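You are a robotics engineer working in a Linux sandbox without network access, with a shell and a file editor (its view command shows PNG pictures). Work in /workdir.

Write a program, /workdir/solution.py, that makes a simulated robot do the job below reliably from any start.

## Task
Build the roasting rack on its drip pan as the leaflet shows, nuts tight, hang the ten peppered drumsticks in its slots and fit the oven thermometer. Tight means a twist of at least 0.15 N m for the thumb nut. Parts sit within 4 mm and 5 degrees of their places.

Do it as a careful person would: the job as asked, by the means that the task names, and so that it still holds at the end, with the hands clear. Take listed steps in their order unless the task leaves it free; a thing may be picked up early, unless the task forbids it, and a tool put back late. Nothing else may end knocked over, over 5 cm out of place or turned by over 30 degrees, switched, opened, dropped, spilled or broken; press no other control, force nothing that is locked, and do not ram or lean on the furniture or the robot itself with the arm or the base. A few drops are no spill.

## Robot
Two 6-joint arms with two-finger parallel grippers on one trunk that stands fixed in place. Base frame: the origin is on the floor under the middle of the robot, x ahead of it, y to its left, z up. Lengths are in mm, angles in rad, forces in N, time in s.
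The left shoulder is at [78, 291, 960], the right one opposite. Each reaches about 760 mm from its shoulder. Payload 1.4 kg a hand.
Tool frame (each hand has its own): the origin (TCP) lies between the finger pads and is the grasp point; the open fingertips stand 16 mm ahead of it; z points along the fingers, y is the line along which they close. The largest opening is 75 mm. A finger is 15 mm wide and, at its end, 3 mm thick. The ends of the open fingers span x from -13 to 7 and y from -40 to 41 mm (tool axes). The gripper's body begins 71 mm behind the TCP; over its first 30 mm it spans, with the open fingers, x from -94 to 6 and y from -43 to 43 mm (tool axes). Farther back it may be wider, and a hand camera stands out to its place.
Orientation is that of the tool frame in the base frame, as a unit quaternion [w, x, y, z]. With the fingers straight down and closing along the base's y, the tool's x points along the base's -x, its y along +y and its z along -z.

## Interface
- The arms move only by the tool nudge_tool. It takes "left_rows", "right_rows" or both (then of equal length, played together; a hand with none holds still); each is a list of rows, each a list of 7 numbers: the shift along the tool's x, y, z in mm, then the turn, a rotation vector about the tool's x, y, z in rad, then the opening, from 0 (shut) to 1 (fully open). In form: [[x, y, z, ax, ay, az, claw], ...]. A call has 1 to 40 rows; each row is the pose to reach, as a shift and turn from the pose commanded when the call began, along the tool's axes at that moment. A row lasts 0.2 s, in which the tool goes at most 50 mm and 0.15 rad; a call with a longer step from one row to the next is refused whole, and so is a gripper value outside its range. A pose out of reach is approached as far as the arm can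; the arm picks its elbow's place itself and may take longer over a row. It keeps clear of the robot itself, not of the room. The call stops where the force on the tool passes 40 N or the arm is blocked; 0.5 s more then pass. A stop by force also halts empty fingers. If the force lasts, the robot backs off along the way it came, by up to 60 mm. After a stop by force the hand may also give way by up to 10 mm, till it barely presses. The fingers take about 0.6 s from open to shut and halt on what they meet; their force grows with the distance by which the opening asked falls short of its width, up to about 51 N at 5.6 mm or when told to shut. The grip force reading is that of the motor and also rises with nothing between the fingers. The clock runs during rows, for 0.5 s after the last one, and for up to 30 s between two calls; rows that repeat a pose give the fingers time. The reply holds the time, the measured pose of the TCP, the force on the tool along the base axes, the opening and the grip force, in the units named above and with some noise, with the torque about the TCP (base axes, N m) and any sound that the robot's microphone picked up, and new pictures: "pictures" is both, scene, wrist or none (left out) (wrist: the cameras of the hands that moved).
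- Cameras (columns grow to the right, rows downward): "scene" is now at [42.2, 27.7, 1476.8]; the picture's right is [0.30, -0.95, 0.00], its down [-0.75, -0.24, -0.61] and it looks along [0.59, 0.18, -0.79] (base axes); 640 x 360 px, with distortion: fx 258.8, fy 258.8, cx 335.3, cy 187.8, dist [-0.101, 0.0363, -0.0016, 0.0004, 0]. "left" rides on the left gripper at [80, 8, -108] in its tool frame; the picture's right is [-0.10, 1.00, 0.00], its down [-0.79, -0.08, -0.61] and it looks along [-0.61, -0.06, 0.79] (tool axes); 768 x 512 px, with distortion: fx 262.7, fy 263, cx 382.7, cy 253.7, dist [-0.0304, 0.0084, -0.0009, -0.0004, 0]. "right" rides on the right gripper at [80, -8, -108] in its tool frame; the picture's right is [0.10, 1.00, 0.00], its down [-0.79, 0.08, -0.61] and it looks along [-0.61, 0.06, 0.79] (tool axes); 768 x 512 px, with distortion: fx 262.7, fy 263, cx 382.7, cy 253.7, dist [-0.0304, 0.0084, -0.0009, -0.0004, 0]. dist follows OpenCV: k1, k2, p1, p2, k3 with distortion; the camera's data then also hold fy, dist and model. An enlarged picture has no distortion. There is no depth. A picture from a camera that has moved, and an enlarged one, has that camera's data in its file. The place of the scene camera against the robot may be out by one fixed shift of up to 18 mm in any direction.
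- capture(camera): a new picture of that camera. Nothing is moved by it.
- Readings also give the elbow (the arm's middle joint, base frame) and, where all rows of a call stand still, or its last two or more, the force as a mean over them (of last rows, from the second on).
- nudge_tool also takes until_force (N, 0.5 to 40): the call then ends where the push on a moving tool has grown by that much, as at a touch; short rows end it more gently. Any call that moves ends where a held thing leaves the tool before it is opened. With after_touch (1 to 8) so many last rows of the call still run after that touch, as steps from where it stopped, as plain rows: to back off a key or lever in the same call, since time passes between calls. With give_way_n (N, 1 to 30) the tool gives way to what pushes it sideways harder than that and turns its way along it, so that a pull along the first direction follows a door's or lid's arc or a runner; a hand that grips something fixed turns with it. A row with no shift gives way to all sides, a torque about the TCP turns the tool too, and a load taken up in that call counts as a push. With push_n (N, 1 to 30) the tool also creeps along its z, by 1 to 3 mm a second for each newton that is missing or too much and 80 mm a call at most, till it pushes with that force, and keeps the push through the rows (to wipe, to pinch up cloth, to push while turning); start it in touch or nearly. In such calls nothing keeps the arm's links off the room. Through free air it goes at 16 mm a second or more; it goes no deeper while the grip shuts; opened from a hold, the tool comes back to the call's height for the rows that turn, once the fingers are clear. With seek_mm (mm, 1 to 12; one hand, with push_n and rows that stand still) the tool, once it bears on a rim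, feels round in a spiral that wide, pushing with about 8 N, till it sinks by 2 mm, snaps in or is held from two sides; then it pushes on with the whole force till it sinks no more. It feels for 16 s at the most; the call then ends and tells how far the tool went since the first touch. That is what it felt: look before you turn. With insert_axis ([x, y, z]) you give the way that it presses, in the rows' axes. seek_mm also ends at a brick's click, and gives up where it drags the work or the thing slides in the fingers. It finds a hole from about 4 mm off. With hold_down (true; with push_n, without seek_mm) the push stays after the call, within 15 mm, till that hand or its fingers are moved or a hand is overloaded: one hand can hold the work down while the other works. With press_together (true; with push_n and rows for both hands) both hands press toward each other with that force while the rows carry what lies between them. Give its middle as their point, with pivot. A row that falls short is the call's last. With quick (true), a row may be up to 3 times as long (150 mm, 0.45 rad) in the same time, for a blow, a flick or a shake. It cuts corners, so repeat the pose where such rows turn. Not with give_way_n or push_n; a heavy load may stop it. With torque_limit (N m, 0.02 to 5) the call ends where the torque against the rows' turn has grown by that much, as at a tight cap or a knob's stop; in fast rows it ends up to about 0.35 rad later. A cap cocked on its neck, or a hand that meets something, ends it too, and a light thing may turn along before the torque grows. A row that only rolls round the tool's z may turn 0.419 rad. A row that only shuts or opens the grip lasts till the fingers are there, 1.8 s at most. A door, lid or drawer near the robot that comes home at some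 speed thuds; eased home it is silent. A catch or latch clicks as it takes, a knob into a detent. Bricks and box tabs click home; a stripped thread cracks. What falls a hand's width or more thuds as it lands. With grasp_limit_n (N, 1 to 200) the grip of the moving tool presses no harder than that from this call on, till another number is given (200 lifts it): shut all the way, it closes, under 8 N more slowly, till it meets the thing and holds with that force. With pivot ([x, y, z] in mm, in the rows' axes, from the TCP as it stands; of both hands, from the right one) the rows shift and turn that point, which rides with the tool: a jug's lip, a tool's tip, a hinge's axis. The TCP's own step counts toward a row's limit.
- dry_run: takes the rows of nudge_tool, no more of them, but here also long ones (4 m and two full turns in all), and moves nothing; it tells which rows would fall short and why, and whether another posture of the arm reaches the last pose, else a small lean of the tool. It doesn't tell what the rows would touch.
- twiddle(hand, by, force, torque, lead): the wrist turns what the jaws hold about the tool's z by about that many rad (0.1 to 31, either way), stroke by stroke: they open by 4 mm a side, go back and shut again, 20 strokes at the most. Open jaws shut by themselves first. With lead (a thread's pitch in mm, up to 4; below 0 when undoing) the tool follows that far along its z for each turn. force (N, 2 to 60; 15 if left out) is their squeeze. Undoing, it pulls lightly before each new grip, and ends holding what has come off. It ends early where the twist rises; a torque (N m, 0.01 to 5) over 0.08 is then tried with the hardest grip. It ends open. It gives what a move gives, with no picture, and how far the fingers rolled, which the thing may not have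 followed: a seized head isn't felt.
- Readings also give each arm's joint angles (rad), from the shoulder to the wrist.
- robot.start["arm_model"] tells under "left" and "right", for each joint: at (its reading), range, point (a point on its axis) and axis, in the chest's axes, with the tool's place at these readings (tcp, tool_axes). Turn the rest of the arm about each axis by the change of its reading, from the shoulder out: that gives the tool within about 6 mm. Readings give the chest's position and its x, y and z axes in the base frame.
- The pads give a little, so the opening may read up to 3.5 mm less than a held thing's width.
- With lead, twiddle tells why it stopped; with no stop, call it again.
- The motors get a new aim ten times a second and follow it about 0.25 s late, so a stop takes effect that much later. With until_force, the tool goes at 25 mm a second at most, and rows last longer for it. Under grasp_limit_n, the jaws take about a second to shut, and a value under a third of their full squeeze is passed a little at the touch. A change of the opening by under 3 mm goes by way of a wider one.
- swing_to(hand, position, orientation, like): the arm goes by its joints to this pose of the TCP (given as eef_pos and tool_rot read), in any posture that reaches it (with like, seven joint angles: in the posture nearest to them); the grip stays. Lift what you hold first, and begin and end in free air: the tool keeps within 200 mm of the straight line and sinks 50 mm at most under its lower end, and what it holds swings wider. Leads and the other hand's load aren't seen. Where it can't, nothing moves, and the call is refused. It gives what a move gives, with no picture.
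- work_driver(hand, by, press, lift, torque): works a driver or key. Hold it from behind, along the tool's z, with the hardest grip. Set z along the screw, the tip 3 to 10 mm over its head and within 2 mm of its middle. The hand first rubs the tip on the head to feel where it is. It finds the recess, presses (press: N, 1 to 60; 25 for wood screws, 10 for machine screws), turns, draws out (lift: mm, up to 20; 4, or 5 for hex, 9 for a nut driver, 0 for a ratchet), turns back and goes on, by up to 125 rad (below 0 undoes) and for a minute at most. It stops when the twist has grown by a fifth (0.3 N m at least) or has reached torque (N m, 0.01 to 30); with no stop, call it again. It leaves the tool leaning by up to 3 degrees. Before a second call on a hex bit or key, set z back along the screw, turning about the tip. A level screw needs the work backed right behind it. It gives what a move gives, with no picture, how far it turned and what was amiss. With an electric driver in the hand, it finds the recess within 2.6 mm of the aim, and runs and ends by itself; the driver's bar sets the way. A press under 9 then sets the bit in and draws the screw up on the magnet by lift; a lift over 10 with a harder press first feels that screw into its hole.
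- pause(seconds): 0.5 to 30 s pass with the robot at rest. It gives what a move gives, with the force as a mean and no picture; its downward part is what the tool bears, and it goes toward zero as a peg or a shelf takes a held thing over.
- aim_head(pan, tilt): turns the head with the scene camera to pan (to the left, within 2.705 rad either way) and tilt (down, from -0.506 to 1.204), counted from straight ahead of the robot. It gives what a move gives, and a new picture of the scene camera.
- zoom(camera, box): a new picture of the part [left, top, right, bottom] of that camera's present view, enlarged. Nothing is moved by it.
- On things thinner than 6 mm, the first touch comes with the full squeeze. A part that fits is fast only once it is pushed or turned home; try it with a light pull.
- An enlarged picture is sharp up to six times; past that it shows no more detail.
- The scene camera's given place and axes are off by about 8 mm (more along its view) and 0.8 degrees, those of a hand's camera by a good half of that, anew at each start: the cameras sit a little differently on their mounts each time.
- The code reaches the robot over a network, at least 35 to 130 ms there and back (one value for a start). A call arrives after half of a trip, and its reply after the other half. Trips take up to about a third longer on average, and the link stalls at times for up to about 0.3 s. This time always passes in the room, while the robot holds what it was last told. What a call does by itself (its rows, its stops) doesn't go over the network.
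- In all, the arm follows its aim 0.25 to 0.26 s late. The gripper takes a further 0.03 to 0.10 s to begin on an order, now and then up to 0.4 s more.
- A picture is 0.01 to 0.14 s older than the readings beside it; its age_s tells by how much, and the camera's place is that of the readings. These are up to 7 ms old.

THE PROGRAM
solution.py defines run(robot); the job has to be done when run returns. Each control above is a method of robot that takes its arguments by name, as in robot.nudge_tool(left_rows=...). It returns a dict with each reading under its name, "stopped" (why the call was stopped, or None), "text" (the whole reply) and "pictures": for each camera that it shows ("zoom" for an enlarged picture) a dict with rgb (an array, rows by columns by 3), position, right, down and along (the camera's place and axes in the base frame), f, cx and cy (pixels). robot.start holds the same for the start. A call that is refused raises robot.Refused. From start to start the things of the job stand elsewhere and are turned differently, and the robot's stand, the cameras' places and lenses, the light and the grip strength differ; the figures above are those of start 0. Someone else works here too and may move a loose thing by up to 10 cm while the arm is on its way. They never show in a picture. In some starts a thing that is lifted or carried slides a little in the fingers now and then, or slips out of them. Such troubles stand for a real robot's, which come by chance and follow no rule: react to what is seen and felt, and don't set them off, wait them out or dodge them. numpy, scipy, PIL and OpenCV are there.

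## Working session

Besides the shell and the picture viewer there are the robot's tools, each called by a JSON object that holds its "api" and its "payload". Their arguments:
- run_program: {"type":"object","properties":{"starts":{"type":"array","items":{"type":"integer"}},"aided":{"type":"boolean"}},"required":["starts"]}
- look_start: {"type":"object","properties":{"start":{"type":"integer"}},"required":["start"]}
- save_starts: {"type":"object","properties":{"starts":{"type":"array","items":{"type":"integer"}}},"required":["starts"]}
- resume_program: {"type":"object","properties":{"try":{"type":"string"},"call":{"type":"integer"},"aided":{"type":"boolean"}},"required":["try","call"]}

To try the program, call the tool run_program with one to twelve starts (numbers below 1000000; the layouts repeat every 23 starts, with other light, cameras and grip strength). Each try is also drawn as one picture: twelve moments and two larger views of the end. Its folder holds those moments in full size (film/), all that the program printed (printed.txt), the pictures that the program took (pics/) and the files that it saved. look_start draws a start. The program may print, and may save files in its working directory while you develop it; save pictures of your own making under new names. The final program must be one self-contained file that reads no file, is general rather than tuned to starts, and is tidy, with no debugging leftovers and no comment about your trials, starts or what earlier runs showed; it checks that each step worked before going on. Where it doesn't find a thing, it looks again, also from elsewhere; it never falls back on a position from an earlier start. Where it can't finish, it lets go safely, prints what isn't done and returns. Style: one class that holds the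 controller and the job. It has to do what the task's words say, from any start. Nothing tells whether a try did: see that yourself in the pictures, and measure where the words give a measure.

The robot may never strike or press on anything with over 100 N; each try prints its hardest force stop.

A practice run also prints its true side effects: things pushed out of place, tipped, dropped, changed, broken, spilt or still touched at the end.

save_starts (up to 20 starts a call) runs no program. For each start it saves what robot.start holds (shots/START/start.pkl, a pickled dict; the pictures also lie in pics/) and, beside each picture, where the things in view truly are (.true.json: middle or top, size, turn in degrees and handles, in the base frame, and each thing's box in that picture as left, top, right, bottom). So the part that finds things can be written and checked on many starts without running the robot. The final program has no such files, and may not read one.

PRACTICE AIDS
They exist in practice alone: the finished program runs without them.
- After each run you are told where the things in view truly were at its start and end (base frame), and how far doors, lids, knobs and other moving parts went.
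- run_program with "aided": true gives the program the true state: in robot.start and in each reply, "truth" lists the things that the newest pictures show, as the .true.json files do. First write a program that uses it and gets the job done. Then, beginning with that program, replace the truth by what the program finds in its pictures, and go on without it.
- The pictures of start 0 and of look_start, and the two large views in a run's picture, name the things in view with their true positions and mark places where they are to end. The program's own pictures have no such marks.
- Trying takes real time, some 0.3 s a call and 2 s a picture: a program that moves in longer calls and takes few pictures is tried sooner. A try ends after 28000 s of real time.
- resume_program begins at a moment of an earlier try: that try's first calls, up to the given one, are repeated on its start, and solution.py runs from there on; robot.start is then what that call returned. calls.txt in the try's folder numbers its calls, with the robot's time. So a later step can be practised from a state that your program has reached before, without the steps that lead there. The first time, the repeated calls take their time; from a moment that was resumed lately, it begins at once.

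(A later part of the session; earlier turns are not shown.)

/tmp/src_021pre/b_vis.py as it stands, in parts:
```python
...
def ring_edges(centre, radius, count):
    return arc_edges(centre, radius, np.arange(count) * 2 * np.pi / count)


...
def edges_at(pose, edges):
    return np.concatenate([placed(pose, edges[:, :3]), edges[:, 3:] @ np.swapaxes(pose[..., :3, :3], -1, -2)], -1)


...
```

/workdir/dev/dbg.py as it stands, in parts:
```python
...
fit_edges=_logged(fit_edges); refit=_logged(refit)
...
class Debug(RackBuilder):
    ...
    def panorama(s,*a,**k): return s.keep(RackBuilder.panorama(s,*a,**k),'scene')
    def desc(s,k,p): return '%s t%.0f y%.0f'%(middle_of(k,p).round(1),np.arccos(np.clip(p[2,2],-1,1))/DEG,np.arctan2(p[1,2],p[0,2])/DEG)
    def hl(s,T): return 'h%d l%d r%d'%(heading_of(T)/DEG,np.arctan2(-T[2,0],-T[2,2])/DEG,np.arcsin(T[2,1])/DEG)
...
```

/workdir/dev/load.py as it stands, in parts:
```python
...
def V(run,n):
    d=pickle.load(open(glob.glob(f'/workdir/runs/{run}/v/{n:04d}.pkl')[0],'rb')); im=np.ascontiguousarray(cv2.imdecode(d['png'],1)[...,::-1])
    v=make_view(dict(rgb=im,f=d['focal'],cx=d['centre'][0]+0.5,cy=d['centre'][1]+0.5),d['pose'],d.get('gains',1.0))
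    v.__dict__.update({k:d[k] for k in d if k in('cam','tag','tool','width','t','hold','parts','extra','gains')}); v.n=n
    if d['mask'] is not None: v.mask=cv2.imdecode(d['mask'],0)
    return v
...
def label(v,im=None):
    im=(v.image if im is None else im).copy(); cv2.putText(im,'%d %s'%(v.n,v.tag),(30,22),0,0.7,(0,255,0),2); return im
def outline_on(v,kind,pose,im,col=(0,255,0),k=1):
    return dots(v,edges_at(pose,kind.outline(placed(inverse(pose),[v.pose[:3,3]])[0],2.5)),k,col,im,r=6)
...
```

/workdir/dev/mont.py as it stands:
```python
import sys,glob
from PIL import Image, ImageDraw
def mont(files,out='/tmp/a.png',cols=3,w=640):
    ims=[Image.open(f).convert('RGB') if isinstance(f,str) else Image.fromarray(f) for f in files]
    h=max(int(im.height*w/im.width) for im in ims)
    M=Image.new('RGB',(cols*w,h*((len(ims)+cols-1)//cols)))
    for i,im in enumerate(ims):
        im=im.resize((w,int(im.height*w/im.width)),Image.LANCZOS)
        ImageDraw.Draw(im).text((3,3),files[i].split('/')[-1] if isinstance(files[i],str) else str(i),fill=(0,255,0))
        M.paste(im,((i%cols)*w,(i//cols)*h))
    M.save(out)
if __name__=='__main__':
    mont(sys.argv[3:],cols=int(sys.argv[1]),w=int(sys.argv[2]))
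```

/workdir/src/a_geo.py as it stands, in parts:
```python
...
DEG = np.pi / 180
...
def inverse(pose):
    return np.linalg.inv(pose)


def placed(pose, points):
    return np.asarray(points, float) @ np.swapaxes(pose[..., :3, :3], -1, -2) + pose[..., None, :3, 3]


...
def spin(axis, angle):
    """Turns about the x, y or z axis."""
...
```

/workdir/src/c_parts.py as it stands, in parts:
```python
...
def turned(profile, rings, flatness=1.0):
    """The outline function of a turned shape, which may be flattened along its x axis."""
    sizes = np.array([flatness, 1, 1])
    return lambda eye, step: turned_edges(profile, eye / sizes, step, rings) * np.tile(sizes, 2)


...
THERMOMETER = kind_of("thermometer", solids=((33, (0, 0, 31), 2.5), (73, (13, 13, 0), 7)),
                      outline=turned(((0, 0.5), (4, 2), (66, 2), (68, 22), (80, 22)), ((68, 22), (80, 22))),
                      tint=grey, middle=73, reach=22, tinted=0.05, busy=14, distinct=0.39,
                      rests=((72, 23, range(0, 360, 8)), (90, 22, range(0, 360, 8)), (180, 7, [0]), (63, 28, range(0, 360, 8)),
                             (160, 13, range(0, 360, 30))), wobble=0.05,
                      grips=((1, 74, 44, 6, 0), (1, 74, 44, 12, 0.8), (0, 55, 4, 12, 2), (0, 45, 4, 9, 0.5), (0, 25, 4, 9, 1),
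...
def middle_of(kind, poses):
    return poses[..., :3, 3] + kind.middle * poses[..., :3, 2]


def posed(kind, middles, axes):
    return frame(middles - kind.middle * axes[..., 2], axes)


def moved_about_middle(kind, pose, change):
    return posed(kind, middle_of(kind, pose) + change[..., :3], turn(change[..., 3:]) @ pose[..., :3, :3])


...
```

```bash
cd /workdir/runs; ls -ld --time-style=full-iso 02[12]_start*/log.txt | cut -c30-; for d in 02[12]_start*; do echo "== $d"; grep -v "  look\|gains\|stock [pdl]" $d/log.txt | cut -c1-200; done | head -230
```

```text
 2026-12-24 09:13:30.909344688 +0000 021_start101/log.txt
 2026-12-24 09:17:14.907666183 +0000 021_start108/log.txt
 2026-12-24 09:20:08.554724916 +0000 021_start131/log.txt
 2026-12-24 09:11:58.647705364 +0000 021_start154/log.txt
 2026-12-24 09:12:42.133292593 +0000 021_start78/log.txt
 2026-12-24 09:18:55.300436730 +0000 021_start85/log.txt
 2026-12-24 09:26:31.667674528 +0000 022_start105/log.txt
 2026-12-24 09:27:55.263116435 +0000 022_start124/log.txt
 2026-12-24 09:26:32.530337027 +0000 022_start66/log.txt
 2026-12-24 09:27:09.649874258 +0000 022_start68/log.txt
 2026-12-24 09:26:22.735451876 +0000 022_start70/log.txt
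 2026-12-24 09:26:50.956073214 +0000 022_start75/log.txt
 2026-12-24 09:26:51.508451224 +0000 022_start82/log.txt
 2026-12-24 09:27:31.460782063 +0000 022_start98/log.txt
== 021_start101
[0 0s] layout 9
[19 13s] stock thermometer 
[19 13s] stock nut [-114.9 -294.7  759.9] t1 y139 [   2.8 -497.2  749.9] t0 y-130 [-151.8 -477.2  749.9] t0 y-66 [ -73.  -434.9  759.9] t2 y136
[59 80s] stock thermometer 
[60 90s]   aim_hand [ 147. -384.  750.] right
[61 90s]   hand found thermometer [ 141.4 -388.4  773.2] t70 y122
[61 90s] PICK right thermometer [ 141.4 -388.4  773.2] t70 y122 at 30.8 d12 h-111 l-15 r18 -> [  0.   0. 866.] t0 h150 l-59 r0
[66 100s]   close True [ 141.6 -374.5  767.1] t60 y133
[66 100s]   picked False right [ 148.2 -427.   815. ] F [-9.2  1.7  0.4] w 20.3
[66 100s] PICK right thermometer [ 141.6 -374.5  767.1] t60 y133 at 74.0 d12 h-58 l18 r19 -> [ 125. -460.  740.] t72 h64 l31 r-14
[71 110s]   close True [ 140.7 -380.2  765.2] t63 y122
[71 110s]   picked False right [ 117.9 -367.1  854.5] F [ 9.3 -1.8 -0.8] w 60.5
[71 110s] PICK right thermometer [ 140.7 -380.2  765.2] t63 y122 at 74.0 d12 h-70 l1 r22 -> [ 153. -556.  762.] t90 h-29 l30 r0
[76 118s]   close True [ 137.5 -376.8  772.5] t70 y133
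[76 118s]   picked False right [ 122.7 -386.1  855.8] F [-2.1 -0.5  1.6] w 60.5
[76 118s] PICK right thermometer [ 137.5 -376.8  772.5] t70 y133 at 74.0 d6 h-51 l19 r13 -> [ 153. -556.  762.] t90 h-29 l40 r0
[81 127s]   close True [ 135.8 -378.8  772. ] t68 y136
[85 138s]   picked True right [ 131.7 -379.5  854.7] F [-0.3  1.1 -2.7] w 42.7
[95 155s] FINAL [([123.0, -542.0, 762.0], -120.0, 90)]
[95 155s] END real 297 cpu 50
== 021_start108
[0 0s] layout 16
[19 13s] stock thermometer [ 306.3 -421.4  767.9] t65 y-10
[19 13s] stock nut [  80.4 -319.9  759.9] t2 y135 [-127.5 -480.4  749.9] t0 y25 [  67.8 -459.6  749.8] t2 y158 [  -0.6 -399.1  760. ] t2 y133
[45 80s] RECOVER <run_path>.Trouble: no thermometer is within reach ['insist', 'grab', 'next_move', 'clearing_move']
[61 83s] stock thermometer [ 259.3 -400.4  763.2] t72 y-106
[61 83s] PICK right thermometer [ 259.3 -400.4  763.2] t72 y-106 at 30.8 d12 h37 l33 r-45 -> [  0.   0. 866.] t0 h150 l-69 r0
[66 104s]   close False [ 302.6 -420.5  760.5] t72 y-13
[66 104s]   picked False right [ 236.9 -355.2  802.9] F [-8.1  0.3  1.1] w 20.0
[66 104s] RECOVER <run_path>.Trouble: no thermometer is within reach ['insist', 'grab', 'next_move', 'clearing_move']
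[83 116s] stock thermometer [ 259.  -400.5  763. ] t71 y-107
[83 116s] RECOVER <run_path>.Trouble: no thermometer is within reach ['insist', 'grab', 'next_move', 'clearing_move']
[99 127s] stock thermometer [ 288.9 -418.5  762.3] t92 y-19
[99 127s] PICK right thermometer [ 288.9 -418.5  762.3] t92 y-19 at 30.8 d12 h102 l-1 r-41 -> [-156. -453.  772.] t90 h-120 l-40 r0
[104 154s]   close True [ 297.8 -425.2  762.3] t74 y-12
[104 154s]   picked False right [ 223.9 -411.   820.8] F [-8.2  0.4  1. ] w 20.0
[104 154s] PICK right thermometer [ 297.8 -425.2  762.3] t74 y-12 at 30.8 d12 h23 l44 r-33 -> [-156. -453.  772.] t90 h59 l40 r0
[109 169s]   close True [ 303.7 -422.6  760.1] t73 y-13
[113 181s]   settle 3 [1.1 0.3 1.3]
[116 185s] RECOVER <run_path>.Trouble: the fingers shut to 0.0 mm on a thermometer ['insist', 'grab', 'pick_up', 'pick_up']
[135 196s] stock thermometer [ 283.7 -372.   762.8] t74 y83
[135 196s] RECOVER <run_path>.Trouble: no thermometer is within reach ['insist', 'grab', 'next_move', 'clearing_move']
[151 208s] stock thermometer 
[152 221s]   aim_hand [ 303. -421.  760.] right
[155 222s]   hand found thermometer [ 278.1 -373.5  763.3] t69 y88
[155 222s] RECOVER <run_path>.Trouble: no thermometer is within reach ['insist', 'grab', 'next_move', 'clearing_move']
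[172 231s] stock thermometer 
[173 243s]   aim_hand [ 259. -400.  763.] right
[176 245s]   hand found thermometer [ 278.9 -373.   762.5] t74 y83
[176 245s] RECOVER <run_path>.Trouble: no thermometer is within reach ['insist', 'grab', 'next_move', 'clearing_move']
[193 254s] stock thermometer 
[194 266s]   aim_hand [ 284. -372.  763.] right
[195 266s]   hand found thermometer [ 273.6 -369.1  767.3] t65 y97
[195 266s] RECOVER <run_path>.Trouble: no thermometer is within reach ['insist', 'grab', 'next_move', 'clearing_move']
[198 273s] END real 561 cpu 115
== 021_start131
[0 0s] layout 16
[13 13s] stock thermometer [ 303.4 -421.7  762. ] t88 y-17
[13 13s] stock nut [-127.  -480.7  749.8] t0 y-38 [  81.1 -319.8  759.7] t1 y143 [  68.2 -459.2  750.2] t1 y144 [   0.2 -399.   759.8] t2 y133
[41 86s] PICK right thermometer [ 303.4 -421.7  762. ] t88 y-17 at 30.8 d12 h106 l-4 r-44 -> [-156. -453.  772.] t90 h-120 l-40 r0
[46 101s]   close True [ 308.3 -421.9  759.7] t75 y-12
[46 101s]   picked False right [ 235.7 -414.8  816.1] F [-7.5  1.2  1.3] w 20.5
[46 101s] RECOVER <run_path>.Trouble: no thermometer is within reach ['insist', 'grab', 'next_move', 'clearing_move']
[57 111s] stock thermometer [ 287.5 -418.3  762.1] t92 y-19
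[57 111s] PICK right thermometer [ 287.5 -418.3  762.1] t92 y-19 at 30.8 d12 h102 l-1 r-41 -> [-156. -453.  772.] t90 h-120 l-40 r0
[62 136s]   close True [ 299.6 -424.1  764.1] t85 y-6
[62 136s]   picked False right [ 224.5 -409.3  823.1] F [-5.7  0.7  1.3] w 20.5
[62 136s] PICK right thermometer [ 299.6 -424.1  764.1] t85 y-6 at 30.8 d12 h43 l34 r-42 -> [ -30. -520.  820.] t180 h-135 l-20 r0
[67 153s]   close True [ 306.9 -422.8  760.2] t73 y-13
[67 153s]   picked False right [ 227.4 -420.6  814.8] F [ 4.8 -0.9 -1.9] w 20.5
[67 153s] RECOVER <run_path>.Trouble: no thermometer is within reach ['insist', 'grab', 'next_move', 'clearing_move']
[78 162s] stock thermometer [ 258.9 -400.   763. ] t72 y-106
[78 162s] RECOVER <run_path>.Trouble: no thermometer is within reach ['insist', 'grab', 'next_move', 'clearing_move']
[88 173s] stock thermometer [ 287.6 -417.9  762. ] t92 y-20
[88 173s] PICK right thermometer [ 287.6 -417.9  762. ] t92 y-20 at 30.8 d12 h101 l-1 r-41 -> [-156. -453.  772.] t90 h-120 l-40 r0
[93 201s]   close True [ 302.2 -422.8  760.9] t84 y-7
[93 201s]   picked False right [ 221.6 -407.8  820. ] F [-8.5  1.3  0.9] w 20.5
[93 201s] PICK right thermometer [ 302.2 -422.8  760.9] t84 y-7 at 26.0 d12 h25 l45 r-35 -> [ -30. -520.  820.] t180 h-135 l-29 r0
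[98 219s]   close True [ 309.1 -421.9  758.8] t74 y-12
[98 219s]   picked False right [ 224.3 -412.9  808.3] F [ 6.3 -0.6 -1.3] w 20.5
[98 219s] RECOVER <run_path>.Trouble: no thermometer is within reach ['insist', 'grab', 'next_move', 'clearing_move']
[109 229s] stock thermometer [ 321.5 -426.9  762.6] t74 y-13
[109 229s] RECOVER <run_path>.Trouble: no thermometer is within reach ['insist', 'grab', 'next_move', 'clearing_move']
[119 240s] stock thermometer [ 287.4 -417.   762.1] t92 y-19
[119 240s] PICK right thermometer [ 287.4 -417.   762.1] t92 y-19 at 30.8 d12 h103 l-1 r-41 -> [-156. -453.  772.] t90 h-120 l-40 r0
[124 265s]   close True [ 310.2 -420.2  755.2] t75 y-11
[124 265s]   picked False right [ 224.4 -408.9  818.8] F [-7.9  2.4  1.1] w 20.5
[124 265s] RECOVER <run_path>.Trouble: no thermometer is within reach ['insist', 'grab', 'next_move', 'clearing_move']
[135 276s] stock thermometer [ 287.2 -417.7  761.9] t92 y-19
[135 276s] PICK right thermometer [ 287.2 -417.7  761.9] t92 y-19 at 30.8 d12 h112 l-26 r-32 -> [ -30. -520.  820.] t180 h-29 l30 r0
[141 300s]   close True [ 304.4 -420.4  761.4] t81 y-10
[141 300s]   picked False right [ 222.7 -393.9  817.4] F [-7.2 -0.7  0.8] w 20.5
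[141 300s] PICK right thermometer [ 304.4 -420.4  761.4] t81 y-10 at 30.8 d12 h-50 l44 r32 -> [ -30. -520.  820.] t180 h-135 l-29 r0
[147 319s]   close True [ 309.2 -422.4  757.1] t75 y-13
[147 319s]   picked False right [ 232.9 -399.7  804.6] F [-2.   1.   2.3] w 20.5
[147 319s] RECOVER <run_path>.Trouble: no thermometer is within reach ['insist', 'grab', 'next_move', 'clearing_move']
[158 330s] stock thermometer [ 287.6 -417.8  762.1] t92 y-19
[158 330s] PICK right thermometer [ 287.6 -417.8  762.1] t92 y-19 at 30.8 d12 h111 l-26 r-32 -> [ -30. -520.  820.] t180 h-29 l30 r0
[163 355s]   close True [ 301.7 -420.6  762.3] t86 y-10
[163 355s]   picked False right [ 223.7 -394.4  821.2] F [-6.5  0.5  1.4] w 20.5
[163 355s] PICK right thermometer [ 301.7 -420.6  762.3] t86 y-10 at 26.0 d12 h21 l49 r-24 -> [ -30. -520.  820.] t180 h-135 l-29 r0
[168 371s]   close True [ 309.1 -422.5  758.9] t73 y-12
[168 371s]   picked False right [ 223.8 -411.7  809.5] F [ 9.1 -0.7 -2.4] w 20.5
[168 371s] RECOVER <run_path>.Trouble: no thermometer is within reach ['insist', 'grab', 'next_move', 'clearing_move']
[171 378s] END real 697 cpu 210
== 021_start154
[0 0s] layout 16
[16 12s] stock thermometer [ 304.8 -421.9  763. ] t71 y-13
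[16 12s] stock nut [  78.8 -319.3  759.8] t1 y148 [-128.7 -479.   749.9] t1 y-109 [  65.2 -458.   750. ] t1 y148 [  -2.2 -398.1  759.9] t2 y129
[42 82s] PICK right thermometer [ 304.8 -421.9  763. ] t71 y-13 at 26.0 d12 h12 l49 r-21 -> [-156. -453.  772.] t90 h59 l40 r0
[47 96s]   close True [ 307.  -422.9  759.9] t73 y-13
[51 107s]   settle 3 [ 1.1 -0.6  2.1]
[55 114s]   picked True right [ 254.3 -411.7  830.1] F [13.  -2.3 -4.1] w 3.2
[65 133s] FINAL [([-135.0, -421.0, 761.0], -35.0, 70)]
[65 133s] END real 245 cpu 37
== 021_start78
[0 0s] layout 9
[19 13s] stock thermometer 
[19 13s] stock nut [-114.7 -294.9  759.8] t1 y142 [   3.1 -497.4  750.1] t0 y-114 [-150.  -480.2  744.9] t178 y116 [ -72.7 -435.   760. ] t2 y128
[61 86s] stock thermometer 
[62 97s]   aim_hand [ 147. -384.  750.] right
[63 97s]   hand found thermometer [ 143.4 -387.2  773. ] t70 y122
[63 97s] PICK right thermometer [ 143.4 -387.2  773. ] t70 y122 at 45.0 d9 h-76 l-7 r41 -> [  0.   0. 866.] t0 h150 l-69 r0
[68 104s]   close True [ 138.4 -377.2  769.8] t61 y136
[68 104s]   picked False right [ 120.3 -424.8  853.7] F [-5.9  2.3  1.4] w 20.5
[68 104s] PICK right thermometer [ 138.4 -377.2  769.8] t61 y136 at 74.0 d6 h-52 l19 r15 -> [ 125. -460.  740.] t72 h64 l31 r-14
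[73 113s]   close True [ 140.5 -378.7  769.8] t64 y137
[77 125s]   settle 3 [-0.5 -0.3 -2. ]
[79 129s]   picked True right [ 135.1 -377.9  847.8] F [-0.8  0.4 -3. ] w 42.5
[87 147s] FINAL [([108.0, -488.0, 752.0], 95.0, 73)]
[87 147s] END real 289 cpu 40
== 021_start85
[0 0s] layout 16
[16 13s] stock thermometer [ 306.  -421.9  767.8] t64 y-11
[16 13s] stock nut [-126.8 -480.9  750. ] t0 y-102 [  80.4 -319.8  759.8] t1 y155 [  67.7 -459.5  750.1] t1 y95 [  -0.2 -399.3  759.7] t2 y113
[44 86s] RECOVER <run_path>.Trouble: no thermometer is within reach ['insist', 'grab', 'next_move', 'clearing_move']
[57 88s] stock thermometer [ 286.8 -417.3  762.1] t92 y-19
[57 88s] PICK right thermometer [ 286.8 -417.3  762.1] t92 y-19 at 30.8 d12 h102 l-1 r-41 -> [-156. -453.  772.] t90 h-120 l-40 r0
[62 110s]   close True [ 301.9 -422.4  759.4] t84 y-7
[62 110s]   picked False right [ 220.4 -408.6  819.7] F [-8.4  0.9  1.3] w 19.9
[62 110s] RECOVER <run_path>.Trouble: no thermometer is within reach ['insist', 'grab', 'next_move', 'clearing_move']
[76 120s] stock thermometer [ 259.3 -400.5  762.9] t72 y-104
[76 120s] RECOVER <run_path>.Trouble: no thermometer is within reach ['insist', 'grab', 'next_move', 'clearing_move']
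[89 131s] stock thermometer [ 286.6 -416.8  762.2] t91 y-18
[89 131s] PICK right thermometer [ 286.6 -416.8  762.2] t91 y-18 at 8.0 d11 h-17 l48 r-30 -> [-156. -453.  772.] t90 h59 l40 r0
[94 160s]   close True [ 286.4 -416.4  762. ] t91 y-18
[98 171s]   settle 3 [ 1.6 -1.3 -0.2]
[101 174s] RECOVER <run_path>.Trouble: the fingers shut to 0.0 mm on a thermometer ['insist', 'grab', 'pick_up', 'pick_up']
[117 186s] stock thermometer [ 320.3 -427.4  762.8] t74 y-13
[117 186s] RECOVER <run_path>.Trouble: no thermometer is within reach ['insist', 'grab', 'next_move', 'clearing_move']
[130 199s] stock thermometer [ 285.3 -416.3  762.1] t91 y-18
[130 199s] PICK right thermometer [ 285.3 -416.3  762.1] t91 y-18 at 30.8 d12 h30 l37 r-33 -> [ -30. -520.  820.] t180 h-135 l-20 r0
[135 225s]   close True [ 304.  -424.   759.8] t72 y-13
[135 225s]   picked False right [ 214.7 -399.3  815.1] F [-5.9  1.1  1.8] w 19.9
[135 225s] RECOVER <run_path>.Trouble: no thermometer is within reach ['insist', 'grab', 'next_move', 'clearing_move']
[149 234s] stock thermometer [ 287.3 -417.3  762.1] t93 y-19
[149 234s] PICK right thermometer [ 287.3 -417.3  762.1] t93 y-19 at 30.8 d12 h102 l-1 r-40 -> [-156. -453.  772.] t90 h-120 l-40 r0
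[154 258s]   close False [ 303.9 -423.2  762.3] t74 y-14
[154 258s]   picked False right [ 221.1 -408.1  819.1] F [-8.7  1.9  1.9] w 19.9
[154 258s] PICK right thermometer [ 303.9 -423.2  762.3] t74 y-14 at 30.8 d12 h-49 l44 r33 -> [-156. -453.  772.] t90 h59 l40 r0
[159 277s]   close True [ 306.1 -423.1  756.3] t74 y-12
[161 283s]   ! nudge_tool ['the right forearm leant on something, up to 4 N']
[162 286s]   ! nudge_tool ['the right forearm leant on something, up to 7 N']
[163 288s]   ! nudge_tool ['the right forearm leant on something, up to 10 N']
[163 288s]   settle 3 [ 7.8 -0.1 19.5]
[164 289s]   ! nudge_tool ['the right forearm leant on something, up to 10 N']
[165 292s]   ! nudge_tool ['the right forearm leant on something, up to 12 N']
[166 293s]   ! nudge_tool ['the right forearm leant on something, up to 11 N']
[166 293s] RECOVER <run_path>.Trouble: the fingers shut to 0.0 mm on a thermometer ['insist', 'grab', 'pick_up', 'pick_up']
[167 294s]   ! nudge_tool ['the right forearm leant on something, up to 11 N']
[168 296s]   ! nudge_tool ['the right forearm leant on something, up to 9 N']
[182 304s] stock thermometer [ 287.4 -418.   761.9] t91 y-19
[182 304s] PICK right thermometer [ 287.4 -418.   761.9] t91 y-19 at 30.8 d12 h103 l-2 r-41 -> [-156. -453.  772.] t90 h-120 l-40 r0
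[187 328s]   close True [ 303.7 -423.5  761.6] t72 y-13
[187 328s]   picked False right [ 209.3 -406.4  790.4] F [-9.3  1.9  1.6] w 19.9
[187 328s] RECOVER <run_path>.Trouble: no thermometer is within reach ['insist', 'grab', 'next_move', 'clearing_move']
[191 338s] END real 664 cpu 155
== 022_start105
[0 0s] layout 13
[13 13s] stock thermometer [   6.4 -534.4  747. ] t180 y90
[13 13s] stock nut [ 104.7 -311.   759.7] t1 y155 [ -65.5 -381.   760. ] t2 y132 [-155.6 -456.1  750.1] t1 y132
[37 78s] PICK right thermometer [   6.4 -534.4  747. ] t180 y90 at 25.0 d9 h-28 l49 r0 -> [-126. -583.  762.] t90 h-120 l-40 r0
[40 85s]   close True [   1.5 -537.9  745.6] t179 y-106
[46 96s]   picked True right [  -4.8 -536.   877.4] F [-0.7  2.1 -5.1] w 3.4
[56 114s] FINAL [([-98.0, -550.0, 762.0], 150.0, 90)]
[56 114s] END real 207 cpu 33
== 022_start124
[0 0s] layout 9
[19 13s] stock thermometer 
[19 13s] stock nut [-115.4 -294.7  759.8] t1 y135 [   2.  -497.5  750. ] t0 y94 [-151.5 -479.5  745.1] t180 y-113 [ -73.7 -434.8  760. ] t2 y119
[59 80s] stock thermometer 
[60 90s]   aim_hand [ 147. -383.  750.] right
[63 91s]   hand found thermometer [ 127.9 -381.9  772.4] t72 y121
[63 91s] PICK right thermometer [ 127.9 -381.9  772.4] t72 y121 at 30.8 d12 h-113 l-24 r19 -> [  0.   0. 866.] t0 h150 l-69 r0
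[68 102s]   close True [ 143.6 -372.5  769.9] t60 y134
[68 102s]   picked False right [ 133.5 -425.7  823.3] F [-4.7  1.3  2.4] w 20.1
[68 102s] RECOVER <run_path>.Trouble: no thermometer is within reach ['insist', 'grab', 'next_move', 'clearing_move']
[85 110s] stock thermometer 
[86 120s]   aim_hand [ 144. -372.  770.] right
[87 120s]   hand found thermometer [ 141.9 -388.6  772.9] t71 y120
[87 120s] PICK right thermometer [ 141.9 -388.6  772.9] t71 y120 at 45.0 d9 h-77 l-5 r41 -> [  0.   0. 866.] t0 h150 l-69 r0
[92 130s]   close True [ 140.9 -375.6  768.6] t62 y136
[92 130s]   picked False right [ 119.7 -423.9  840. ] F [-1.2 -0.3  2.1] w 19.5
[92 130s] PICK right thermometer [ 140.9 -375.6  768.6] t62 y136 at 74.0 d6 h-49 l21 r10 -> [ 125. -460.  740.] t72 h64 l31 r-14
[97 139s]   close True [ 142.3 -377.8  768.4] t65 y131
[101 150s]   settle 3 [-1.7  3.  -5.5]
[103 154s]   picked True right [ 135.3 -376.7  830.2] F [-11.7   1.1  -2.5] w 42.5
[111 172s] FINAL [([118.0, -487.0, 752.0], 36.0, 73)]
[111 172s] END real 330 cpu 52
== 022_start66
[0 0s] layout 20
[16 14s] stock thermometer [ 129.4 -532.5  747. ] t179 y108
[16 14s] stock nut [ -75.9 -465.8  750. ] t1 y153 [-156.1 -487.9  750.1] t0 y138 [-181.7 -356.8  750.1] t1 y111
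[44 90s] PICK right thermometer [ 129.4 -532.5  747. ] t179 y108 at 8.0 d11 h-24 l39 r0 -> [  -7. -583.  762.] t90 h-120 l-50 r15
[49 99s]   close True [ 127.8 -535.3  744.4] t180 y-81
[52 108s]   settle 2 [ 0.5  0.8 -1. ]
[56 114s]   picked True right [ 118.9 -535.5  894.4] F [-0.4  0.7 -4.6] w 3.1
[66 133s] FINAL [([24.0, -559.0, 762.0], -30.0, 90)]
[66 133s] END real 248 cpu 34
== 022_start68
[0 0s] layout 22
[19 12s] stock thermometer [ 136.5 -421.5  777.7] t60 y139
[19 12s] stock nut [ -81.8 -343.6  759.9] t1 y117 [  66.5 -335.1  760.1] t1 y116 [-179.9 -471.6  750.2] t0 y119 [ 184.  -336.4  751.9] t88 y175
[47 89s] PICK right thermometer [ 136.5 -421.5  777.7] t60 y139 at 45.0 d9 h-41 l0 r1 -> [  0.   0. 866.] t0 h-59 l-59 r0
[52 94s]   close True [ 137.8 -423.1  770.2] t68 y172
[52 94s]   picked False right [ 154.1 -435.6  823.3] F [-7.5  0.9  1.1] w 19.6
[52 94s] PICK right thermometer [ 137.8 -423.1  770.2] t68 y172 at 45.0 d9 h-7 l7 r0 -> [  0.   0. 866.] t0 h-59 l-59 r0
[57 100s]   close True [ 136.3 -422.6  770.2] t70 y171
[61 110s]   settle 3 [-1.4  0.1 -1.3]
```

```bash
cd /workdir/runs; for d in 022_start{68,70,75,82,98}; do echo "== $d"; grep -v "  look\|gains\|stock [pdln]" $d/log.txt | tail -n +4 | cut -c1-170; done; grep -h "PICK.*thermometer.* at \(30.8\|26.0\)" 01[78]_start*/log.txt 020_start*/log.txt | cut -c1-150; cat ../dev/load.py
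```

```text
== 022_start68
[52 94s]   close True [ 137.8 -423.1  770.2] t68 y172
[52 94s]   picked False right [ 154.1 -435.6  823.3] F [-7.5  0.9  1.1] w 19.6
[52 94s] PICK right thermometer [ 137.8 -423.1  770.2] t68 y172 at 45.0 d9 h-7 l7 r0 -> [  0.   0. 866.] t0 h-59 l-59 r0
[57 100s]   close True [ 136.3 -422.6  770.2] t70 y171
[61 110s]   settle 3 [-1.4  0.1 -1.3]
[65 116s]   picked True right [ 160.7 -426.7  844.3] F [ 3.1 -0.1 -3.7] w 3.1
[69 118s]   hold 72 0.87 [ 2.7 -0.1  5.4] [0.  4.4 0.2] w 3.1 tilt 65.2
[70 119s] HELD [([165.0, -429.0, 835.0], -40.0, 66)]
[77 132s] FINAL [([169.0, -429.0, 758.0], -35.0, 65)]
[77 132s] END real 242 cpu 35
== 022_start70
[44 97s]   close True [ 200.5 -373.9  760. ] t90 y4
[48 109s]   settle 3 [-0.2  0.9 -0. ]
[52 115s]   picked True right [ 170.  -374.3  846. ] F [-0.2  0.8 -1.4] w 3.1
[60 132s] FINAL [([42.0, -551.0, 762.0], 150.0, 90)]
[60 132s] END real 238 cpu 38
== 022_start75
[52 106s]   close True [ 167.8 -347.9  771.1] t90 y60
[52 106s]   picked False right [ 174.7 -358.   827.6] F [-8.1 -0.4 -0.2] w 60.0
[52 106s] PICK right thermometer [ 167.8 -347.9  771.1] t90 y60 at 74.0 d6 h60 l10 r0 -> [ 125. -460.  740.] t72 h-120 l28 r0
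[55 111s]   close True [ 168.3 -346.5  770.7] t90 y60
[58 120s]   settle 2 [ 1.   0.7 -0.3]
[60 125s]   picked True right [ 169.8 -345.   854.6] F [-4.3 -0.5 -0.4] w 42.3
[71 145s] FINAL [([112.0, -487.0, 752.0], -30.0, 73)]
[71 145s] END real 268 cpu 41
== 022_start82
[44 93s]   close True [   6.4 -532.2  746.3] t179 y-98
[50 105s]   picked True right [  -1.6 -526.   878.4] F [ 0.4 -0.4 -4.4] w 3.5
[60 123s] FINAL [([-103.0, -555.0, 762.0], 150.0, 90)]
[60 123s] END real 224 cpu 35
== 022_start98
[49 90s] PICK right thermometer [ 175.5 -352.2  762.1] t90 y60 at 74.0 d12 h59 l10 r0 -> [ 125. -460.  740.] t72 h-120 l28 r0
[54 107s]   close True [ 170.1 -340.7  764. ] t92 y59
[54 107s]   picked False right [ 172.9 -360.1  825.7] F [-3.8  0.2  0.2] w 60.1
[54 107s] PICK right thermometer [ 170.1 -340.7  764. ] t92 y59 at 74.0 d6 h59 l17 r0 -> [ 127. -457.  762.] t90 h-120 l20 r0
[57 112s]   close True [ 168.2 -346.4  771.1] t90 y59
[61 123s]   picked True right [ 167.4 -346.3  851.1] F [ 2.7 -0.3 -3.5] w 42.5
[72 142s] FINAL [([110.0, -496.0, 762.0], -30.0, 90)]
[72 142s] END real 265 cpu 45
[1377 2940s] PICK right thermometer [ 288.3 -219.3  753.1] t154 y-161 at 30.8 d12 h30 l66 r-37 -> [-120. -201.  750.] t72 h89 l-8 r0
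[1382 2972s] PICK right thermometer [ 275.8 -232.   756.5] t146 y-168 at 30.8 d12 h24 l66 r-38 -> [-120. -201.  750.] t72 h89 l2 r0
[1194 2492s] PICK right thermometer [ 306.3 -423.6  762.9] t71 y-13 at 30.8 d12 h20 l47 r-34 -> [-156.  207.  772.] t90 h59 l50 r0
import glob,pickle,sys,json,time
sys.path.insert(0,'/workdir/dev')
from mont import mont
_src=''.join(open(f).read() for f in sorted(glob.glob('/workdir/src/[a-y]_*.py')))
exec(compile(_src,'src','exec'))
np.set_printoptions(precision=2,suppress=True,linewidth=170)
def truth0(s):
    return json.load(open(f'/workdir/shots/{s}/pics/000_scene.true.json'))['things']
def dots(view,X,k=1,col=(0,255,0),im=None,r=6):
    im=cv2.resize(view.image,None,fx=k,fy=k,interpolation=cv2.INTER_CUBIC) if im is None else im
    for u in (project(view,np.asarray(X)[:,:3])+0.5)*k-0.5:
        if np.abs(u).max()<5000: cv2.circle(im,(int(round(u[0]*8)),int(round(u[1]*8))),r,col,-1,cv2.LINE_AA,3)
    return im
class Fake:
    def __init__(s,start): s.start=start; s.next=None
    def __getattr__(s,n):
        if n.startswith('__'): raise AttributeError(n)
        return lambda **k:s.next
def V(run,n):
    d=pickle.load(open(glob.glob(f'/workdir/runs/{run}/v/{n:04d}.pkl')[0],'rb')); im=np.ascontiguousarray(cv2.imdecode(d['png'],1)[...,::-1])
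    v=make_view(dict(rgb=im,f=d['focal'],cx=d['centre'][0]+0.5,cy=d['centre'][1]+0.5),d['pose'],d.get('gains',1.0))
    v.__dict__.update({k:d[k] for k in d if k in('cam','tag','tool','width','t','hold','parts','extra','gains')}); v.n=n
    if d['mask'] is not None: v.mask=cv2.imdecode(d['mask'],0)
    return v
def VS(run,tag=None):
    out=[]
    for f in sorted(glob.glob(f'/workdir/runs/{run}/v/*.pkl')):
        d=pickle.load(open(f,'rb'))
        if tag is None or tag in d['tag']: out.append((int(f[-8:-4]),d['cam'],d['tag'],round(d['focal'])))
    return out
def CP(run,name):
    import base64,zlib
    b=RackBuilder.__new__(RackBuilder); b.__dict__.update(pickle.loads(zlib.decompress(base64.b64decode(open(glob.glob(f'/workdir/runs/{run}/cp_{name}.txt')[0]).read()))))
    for p in getattr(b,'parts',[]): p.kind=globals()[p.kind.upper()]
    return b
def label(v,im=None):
    im=(v.image if im is None else im).copy(); cv2.putText(im,'%d %s'%(v.n,v.tag),(30,22),0,0.7,(0,255,0),2); return im
def outline_on(v,kind,pose,im,col=(0,255,0),k=1):
    return dots(v,edges_at(pose,kind.outline(placed(inverse(pose),[v.pose[:3,3]])[0],2.5)),k,col,im,r=6)
def drawn(v):
    im=v.image.copy()
    for name,p in v.parts: outline_on(v,globals()[name.upper()],p,im)
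    if getattr(v,'hold',None): outline_on(v,globals()[v.hold[0].upper()],v.tool@v.hold[1],im,(0,255,255))
    for name,p in getattr(v,'extra',[]):
        if name.startswith('mouth'):
            k=globals()[name[6:].upper()]; m=shifted(p,k.depth*UP); dots(v,edges_at(m,k.mouth(placed(inverse(m),[v.pose[:3,3]])[0],1.5)),1,(255,0,255),im); continue
        outline_on(v,globals()[name.upper()],p,im,(255,0,255))
    return label(v,im)
def PICS(run):
    import os
    from PIL import Image
    d=f'/workdir/runs/{run}/'; fs=sorted((f for f in os.listdir(d+'pics') if f.endswith('.png') and not f.startswith('000')),key=lambda f:int(f.split('_')[0]))
    calls=[l.split() for l in open(d+'calls.txt') if l.split()[-1] in('aim_head','zoom','capture')]
    assert len(fs)==len(calls),(len(fs),len(calls))
    idx={int(c[0]):f for c,f in zip(calls,fs)}
    def get(n):
        p=json.load(open(d+'pics/'+idx[n][:-4]+'.json')); p['rgb']=np.array(Image.open(d+'pics/'+idx[n]).convert('RGB')); return p
    return idx,get
```

```bash
cd /workdir/dev; export OMP_NUM_THREADS=1; cat > t105.py <<'E'
from load import *
import re
ims=[]
for run,n in (('021_start131',62),('021_start85',94),('021_start131',124),('021_start101',66),('021_start101',71),('022_start98',54)):
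    v=V(run,n); l=[x for x in open(f'/workdir/runs/{run}/log.txt') if x.startswith('[%d '%n) and 'close' in x][0]
    q=[float(x) for x in re.findall(r'-?\d+\.?\d*',l.split('close')[1])]
    im=v.image.copy(); outline_on(v,THERMOMETER,posed(THERMOMETER,np.array(q[:3]),spin(2,q[4]*DEG)@spin(1,q[3]*DEG)),im)
    ims.append(cv2.resize(label(v,im),(640,427)))
cv2.imwrite('/tmp/a.png',np.vstack([np.hstack(ims[:3]),np.hstack(ims[3:])])[...,::-1])
E
python t105.py
```

```text
(no output)
```

View /tmp/a.png

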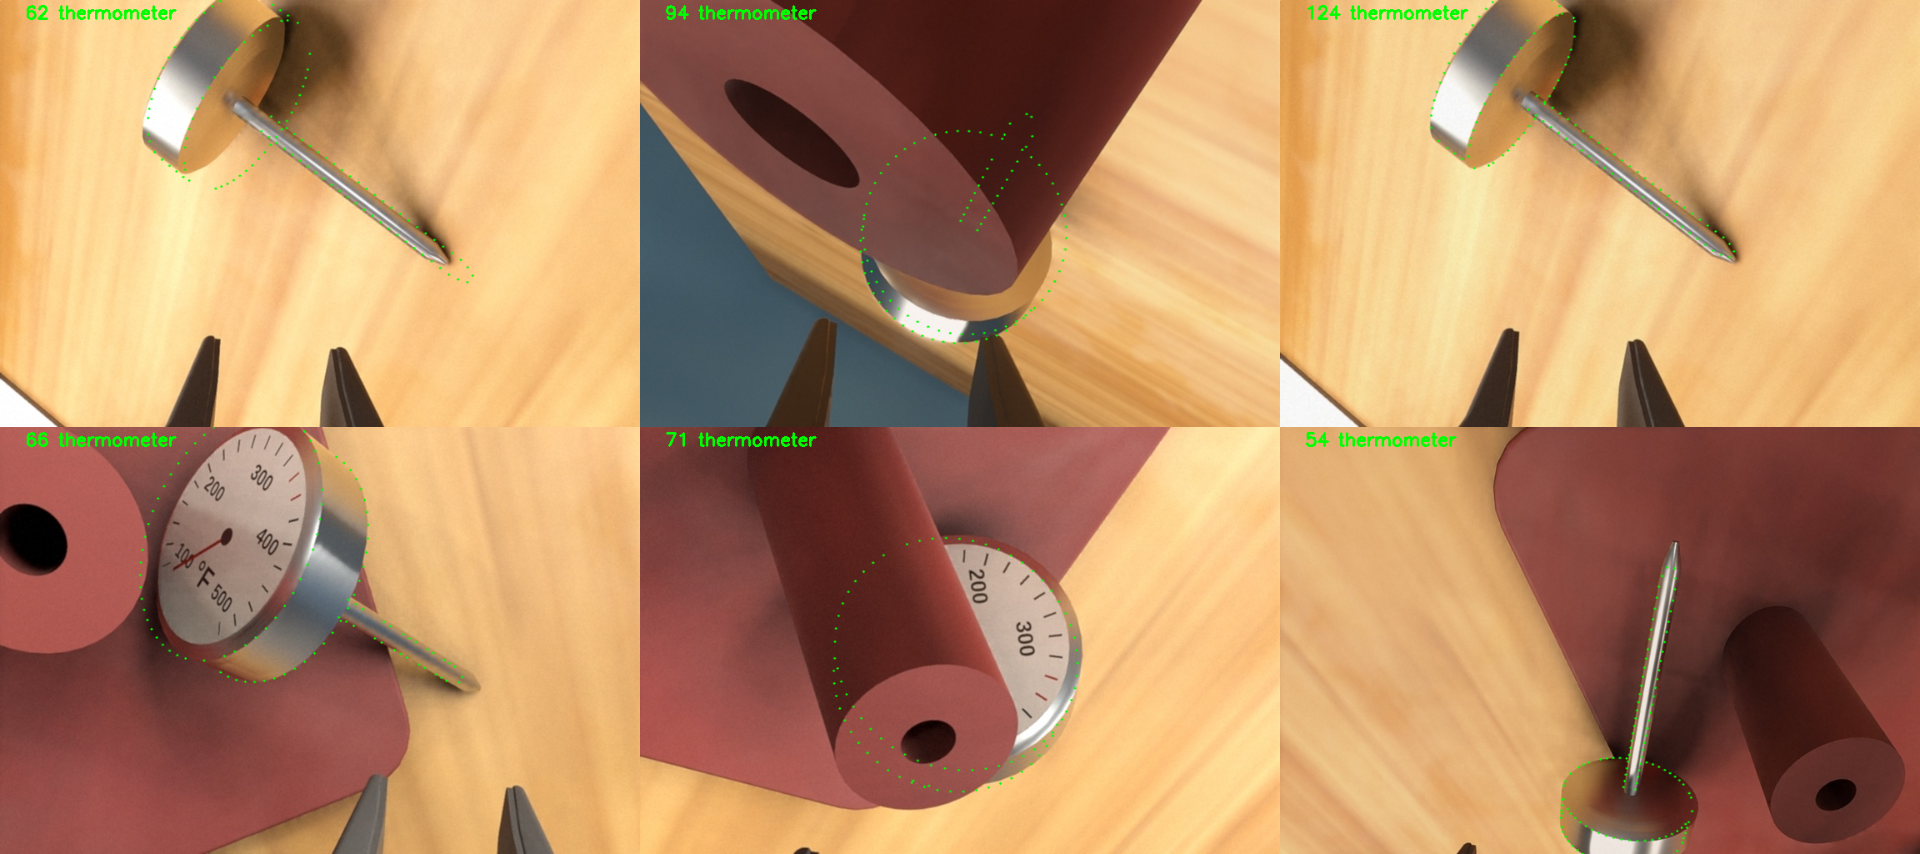

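```bash
cd /workdir/dev; export OMP_NUM_THREADS=1; grep -n "def in_sight" -A14 ../src/*.py; cat > t106.py <<'E'
from load import *
import re,copy
data=[]
for run in sorted(glob.glob('/workdir/runs/02[12]_start*'))+sorted(glob.glob('/workdir/runs/020_start*')):
    run=run.split('/')[-1]
    for l in open(f'/workdir/runs/{run}/log.txt'):
        if '  close ' in l and 'True' in l:
            n=int(l[1:].split()[0])
            try: v=V(run,n)
            except Exception: continue
            if 'therm' in v.tag:
                q=[float(x) for x in re.findall(r'-?\d+\.?\d*',l.split('close')[1])]
                data.append((run,n,q))
pickle.dump(data,open('/tmp/thclose.pkl','wb')); print(len(data))
for run,n,q in data:
    v=V(run,n); pose=posed(THERMOMETER,np.array(q[:3]),spin(2,q[4]*DEG)@spin(1,q[3]*DEG))
    eye=placed(inverse(pose),[v.pose[:3,3]])[0]
    if eye[2]<100: continue
    def shape(c,view):
        out=turned(((0, 0.5), (4, 2), (66, 2), (68, 22), (80, 22)), ((68, 22), (80, 22)))(eye,2.5)
        return edges_at(moved_about_middle(THERMOMETER,pose,c[:6]),np.vstack([out,ring_edges((0,0,80.3+c[6]),20+c[7],50)]))
    f=fit_edges([v],shape,[4,4,4,.1,.1,.1,1,1],(12,8,5,3,2))
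    p=moved_about_middle(THERMOMETER,pose,f.values[:6])
    print(run,n,q,'%.2f'%f.share,f.hits,middle_of(THERMOMETER,p),'t%.0f y%.0f'%(np.arccos(p[2,2])/DEG,np.arctan2(p[1,2],p[0,2])/DEG),f.values[6:]+[80.3,20])
E
python t106.py
```

```text
../src/a_geo.py:276:def in_sight(eye, points, boxes):
../src/a_geo.py-277-    """Which points no box hides from the eye."""
../src/a_geo.py-278-    if not len(boxes):
../src/a_geo.py-279-        return np.ones(len(points), bool)
../src/a_geo.py-280-    into, reach = np.array([each.into for each in boxes]), np.array([[each.half + each.radius] for each in boxes])
../src/a_geo.py-281-    start = placed(into, [eye])
../src/a_geo.py-282-    span = placed(into, points) - start + 1e-9
../src/a_geo.py-283-    first, second = (-reach - start) / span, (reach - start) / span
../src/a_geo.py-284-    enter, leave = np.minimum(first, second).max(2), np.maximum(first, second).min(2)
../src/a_geo.py-285-    return ~((enter < leave) & (leave > 0) & (enter < 1 - 4 / np.linalg.norm(span, axis=2))).any(0)
51
021_start101 66 [141.6, -374.5, 767.1, 60.0, 133.0] 0.79 115 [ 143.45 -376.15  761.72] t64 y133 [81.36 19.76]
021_start101 71 [140.7, -380.2, 765.2, 63.0, 122.0] 0.31 41 [ 132.18 -375.11  775.06] t69 y118 [80.29 21.99]
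021_start101 76 [137.5, -376.8, 772.5, 70.0, 133.0] 0.57 87 [ 140.61 -379.8   764.59] t68 y134 [80.07 21.9 ]
021_start101 81 [135.8, -378.8, 772.0, 68.0, 136.0] 0.34 46 [ 137.23 -379.57  771.23] t57 y137 [80.06 21.92]
021_start78 68 [138.4, -377.2, 769.8, 61.0, 136.0] 0.47 72 [ 149.19 -378.83  757.55] t68 y128 [79.86 21.73]
021_start78 73 [140.5, -378.7, 769.8, 64.0, 137.0] 0.35 47 [ 139.29 -380.32  769.9 ] t52 y137 [80.42 21.9 ]
022_start124 68 [143.6, -372.5, 769.9, 60.0, 134.0] 0.70 103 [ 146.07 -374.04  764.98] t65 y133 [81.33 19.62]
022_start124 92 [140.9, -375.6, 768.6, 62.0, 136.0] 0.43 59 [ 149.84 -376.45  759.1 ] t66 y130 [79.76 21.65]
022_start124 97 [142.3, -377.8, 768.4, 65.0, 131.0] 0.33 43 [ 143.42 -379.91  766.52] t67 y124 [80.   21.96]
022_start68 52 [137.8, -423.1, 770.2, 68.0, 172.0] 0.75 116 [ 139.12 -423.63  767.15] t65 y172 [81.68 19.76]
022_start68 57 [136.3, -422.6, 770.2, 70.0, 171.0] 0.74 111 [ 138.82 -422.55  766.1 ] t65 y171 [82.08 19.9 ]
020_start46 1151 [-122.7, -324.8, 772.0, 90.0, 90.0] 0.79 122 [-123.57 -335.13  757.86] t90 y90 [80.01 21.94]
020_start46 1170 [-120.1, -328.8, 771.8, 90.0, 90.0] 0.80 123 [-120.66 -339.66  758.09] t90 y90 [80.   21.93]
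020_start46 1186 [-118.7, -347.0, 771.6, 73.0, 90.0] 0.80 133 [-118.8  -347.6   769.25] t73 y90 [81.31 19.76]
020_start46 1189 [-118.9, -345.5, 770.8, 72.0, 91.0] 0.70 125 [-118.68 -345.15  769.86] t73 y90 [80.6  19.72]
020_start63 1145 [-91.4, -178.6, 768.3, 72.0, -59.0] 0.66 116 [ -91.17 -178.5   766.51] t72 y-60 [80.88 19.77]
020_start64 1033 [194.1, -191.1, 757.4, 90.0, 135.0] 0.84 139 [ 193.41 -191.16  757.97] t90 y135 [81.3  19.68]
020_start64 1053 [-37.6, -179.8, 772.2, 72.0, -148.0] 0.70 123 [ -37.66 -179.8   771.74] t72 y-148 [79.92 22.08]
020_start88 1489 [168.5, -302.3, 770.4, 64.0, 131.0] 0.86 149 [ 168.87 -301.84  768.74] t64 y131 [81.03 19.6 ]
```

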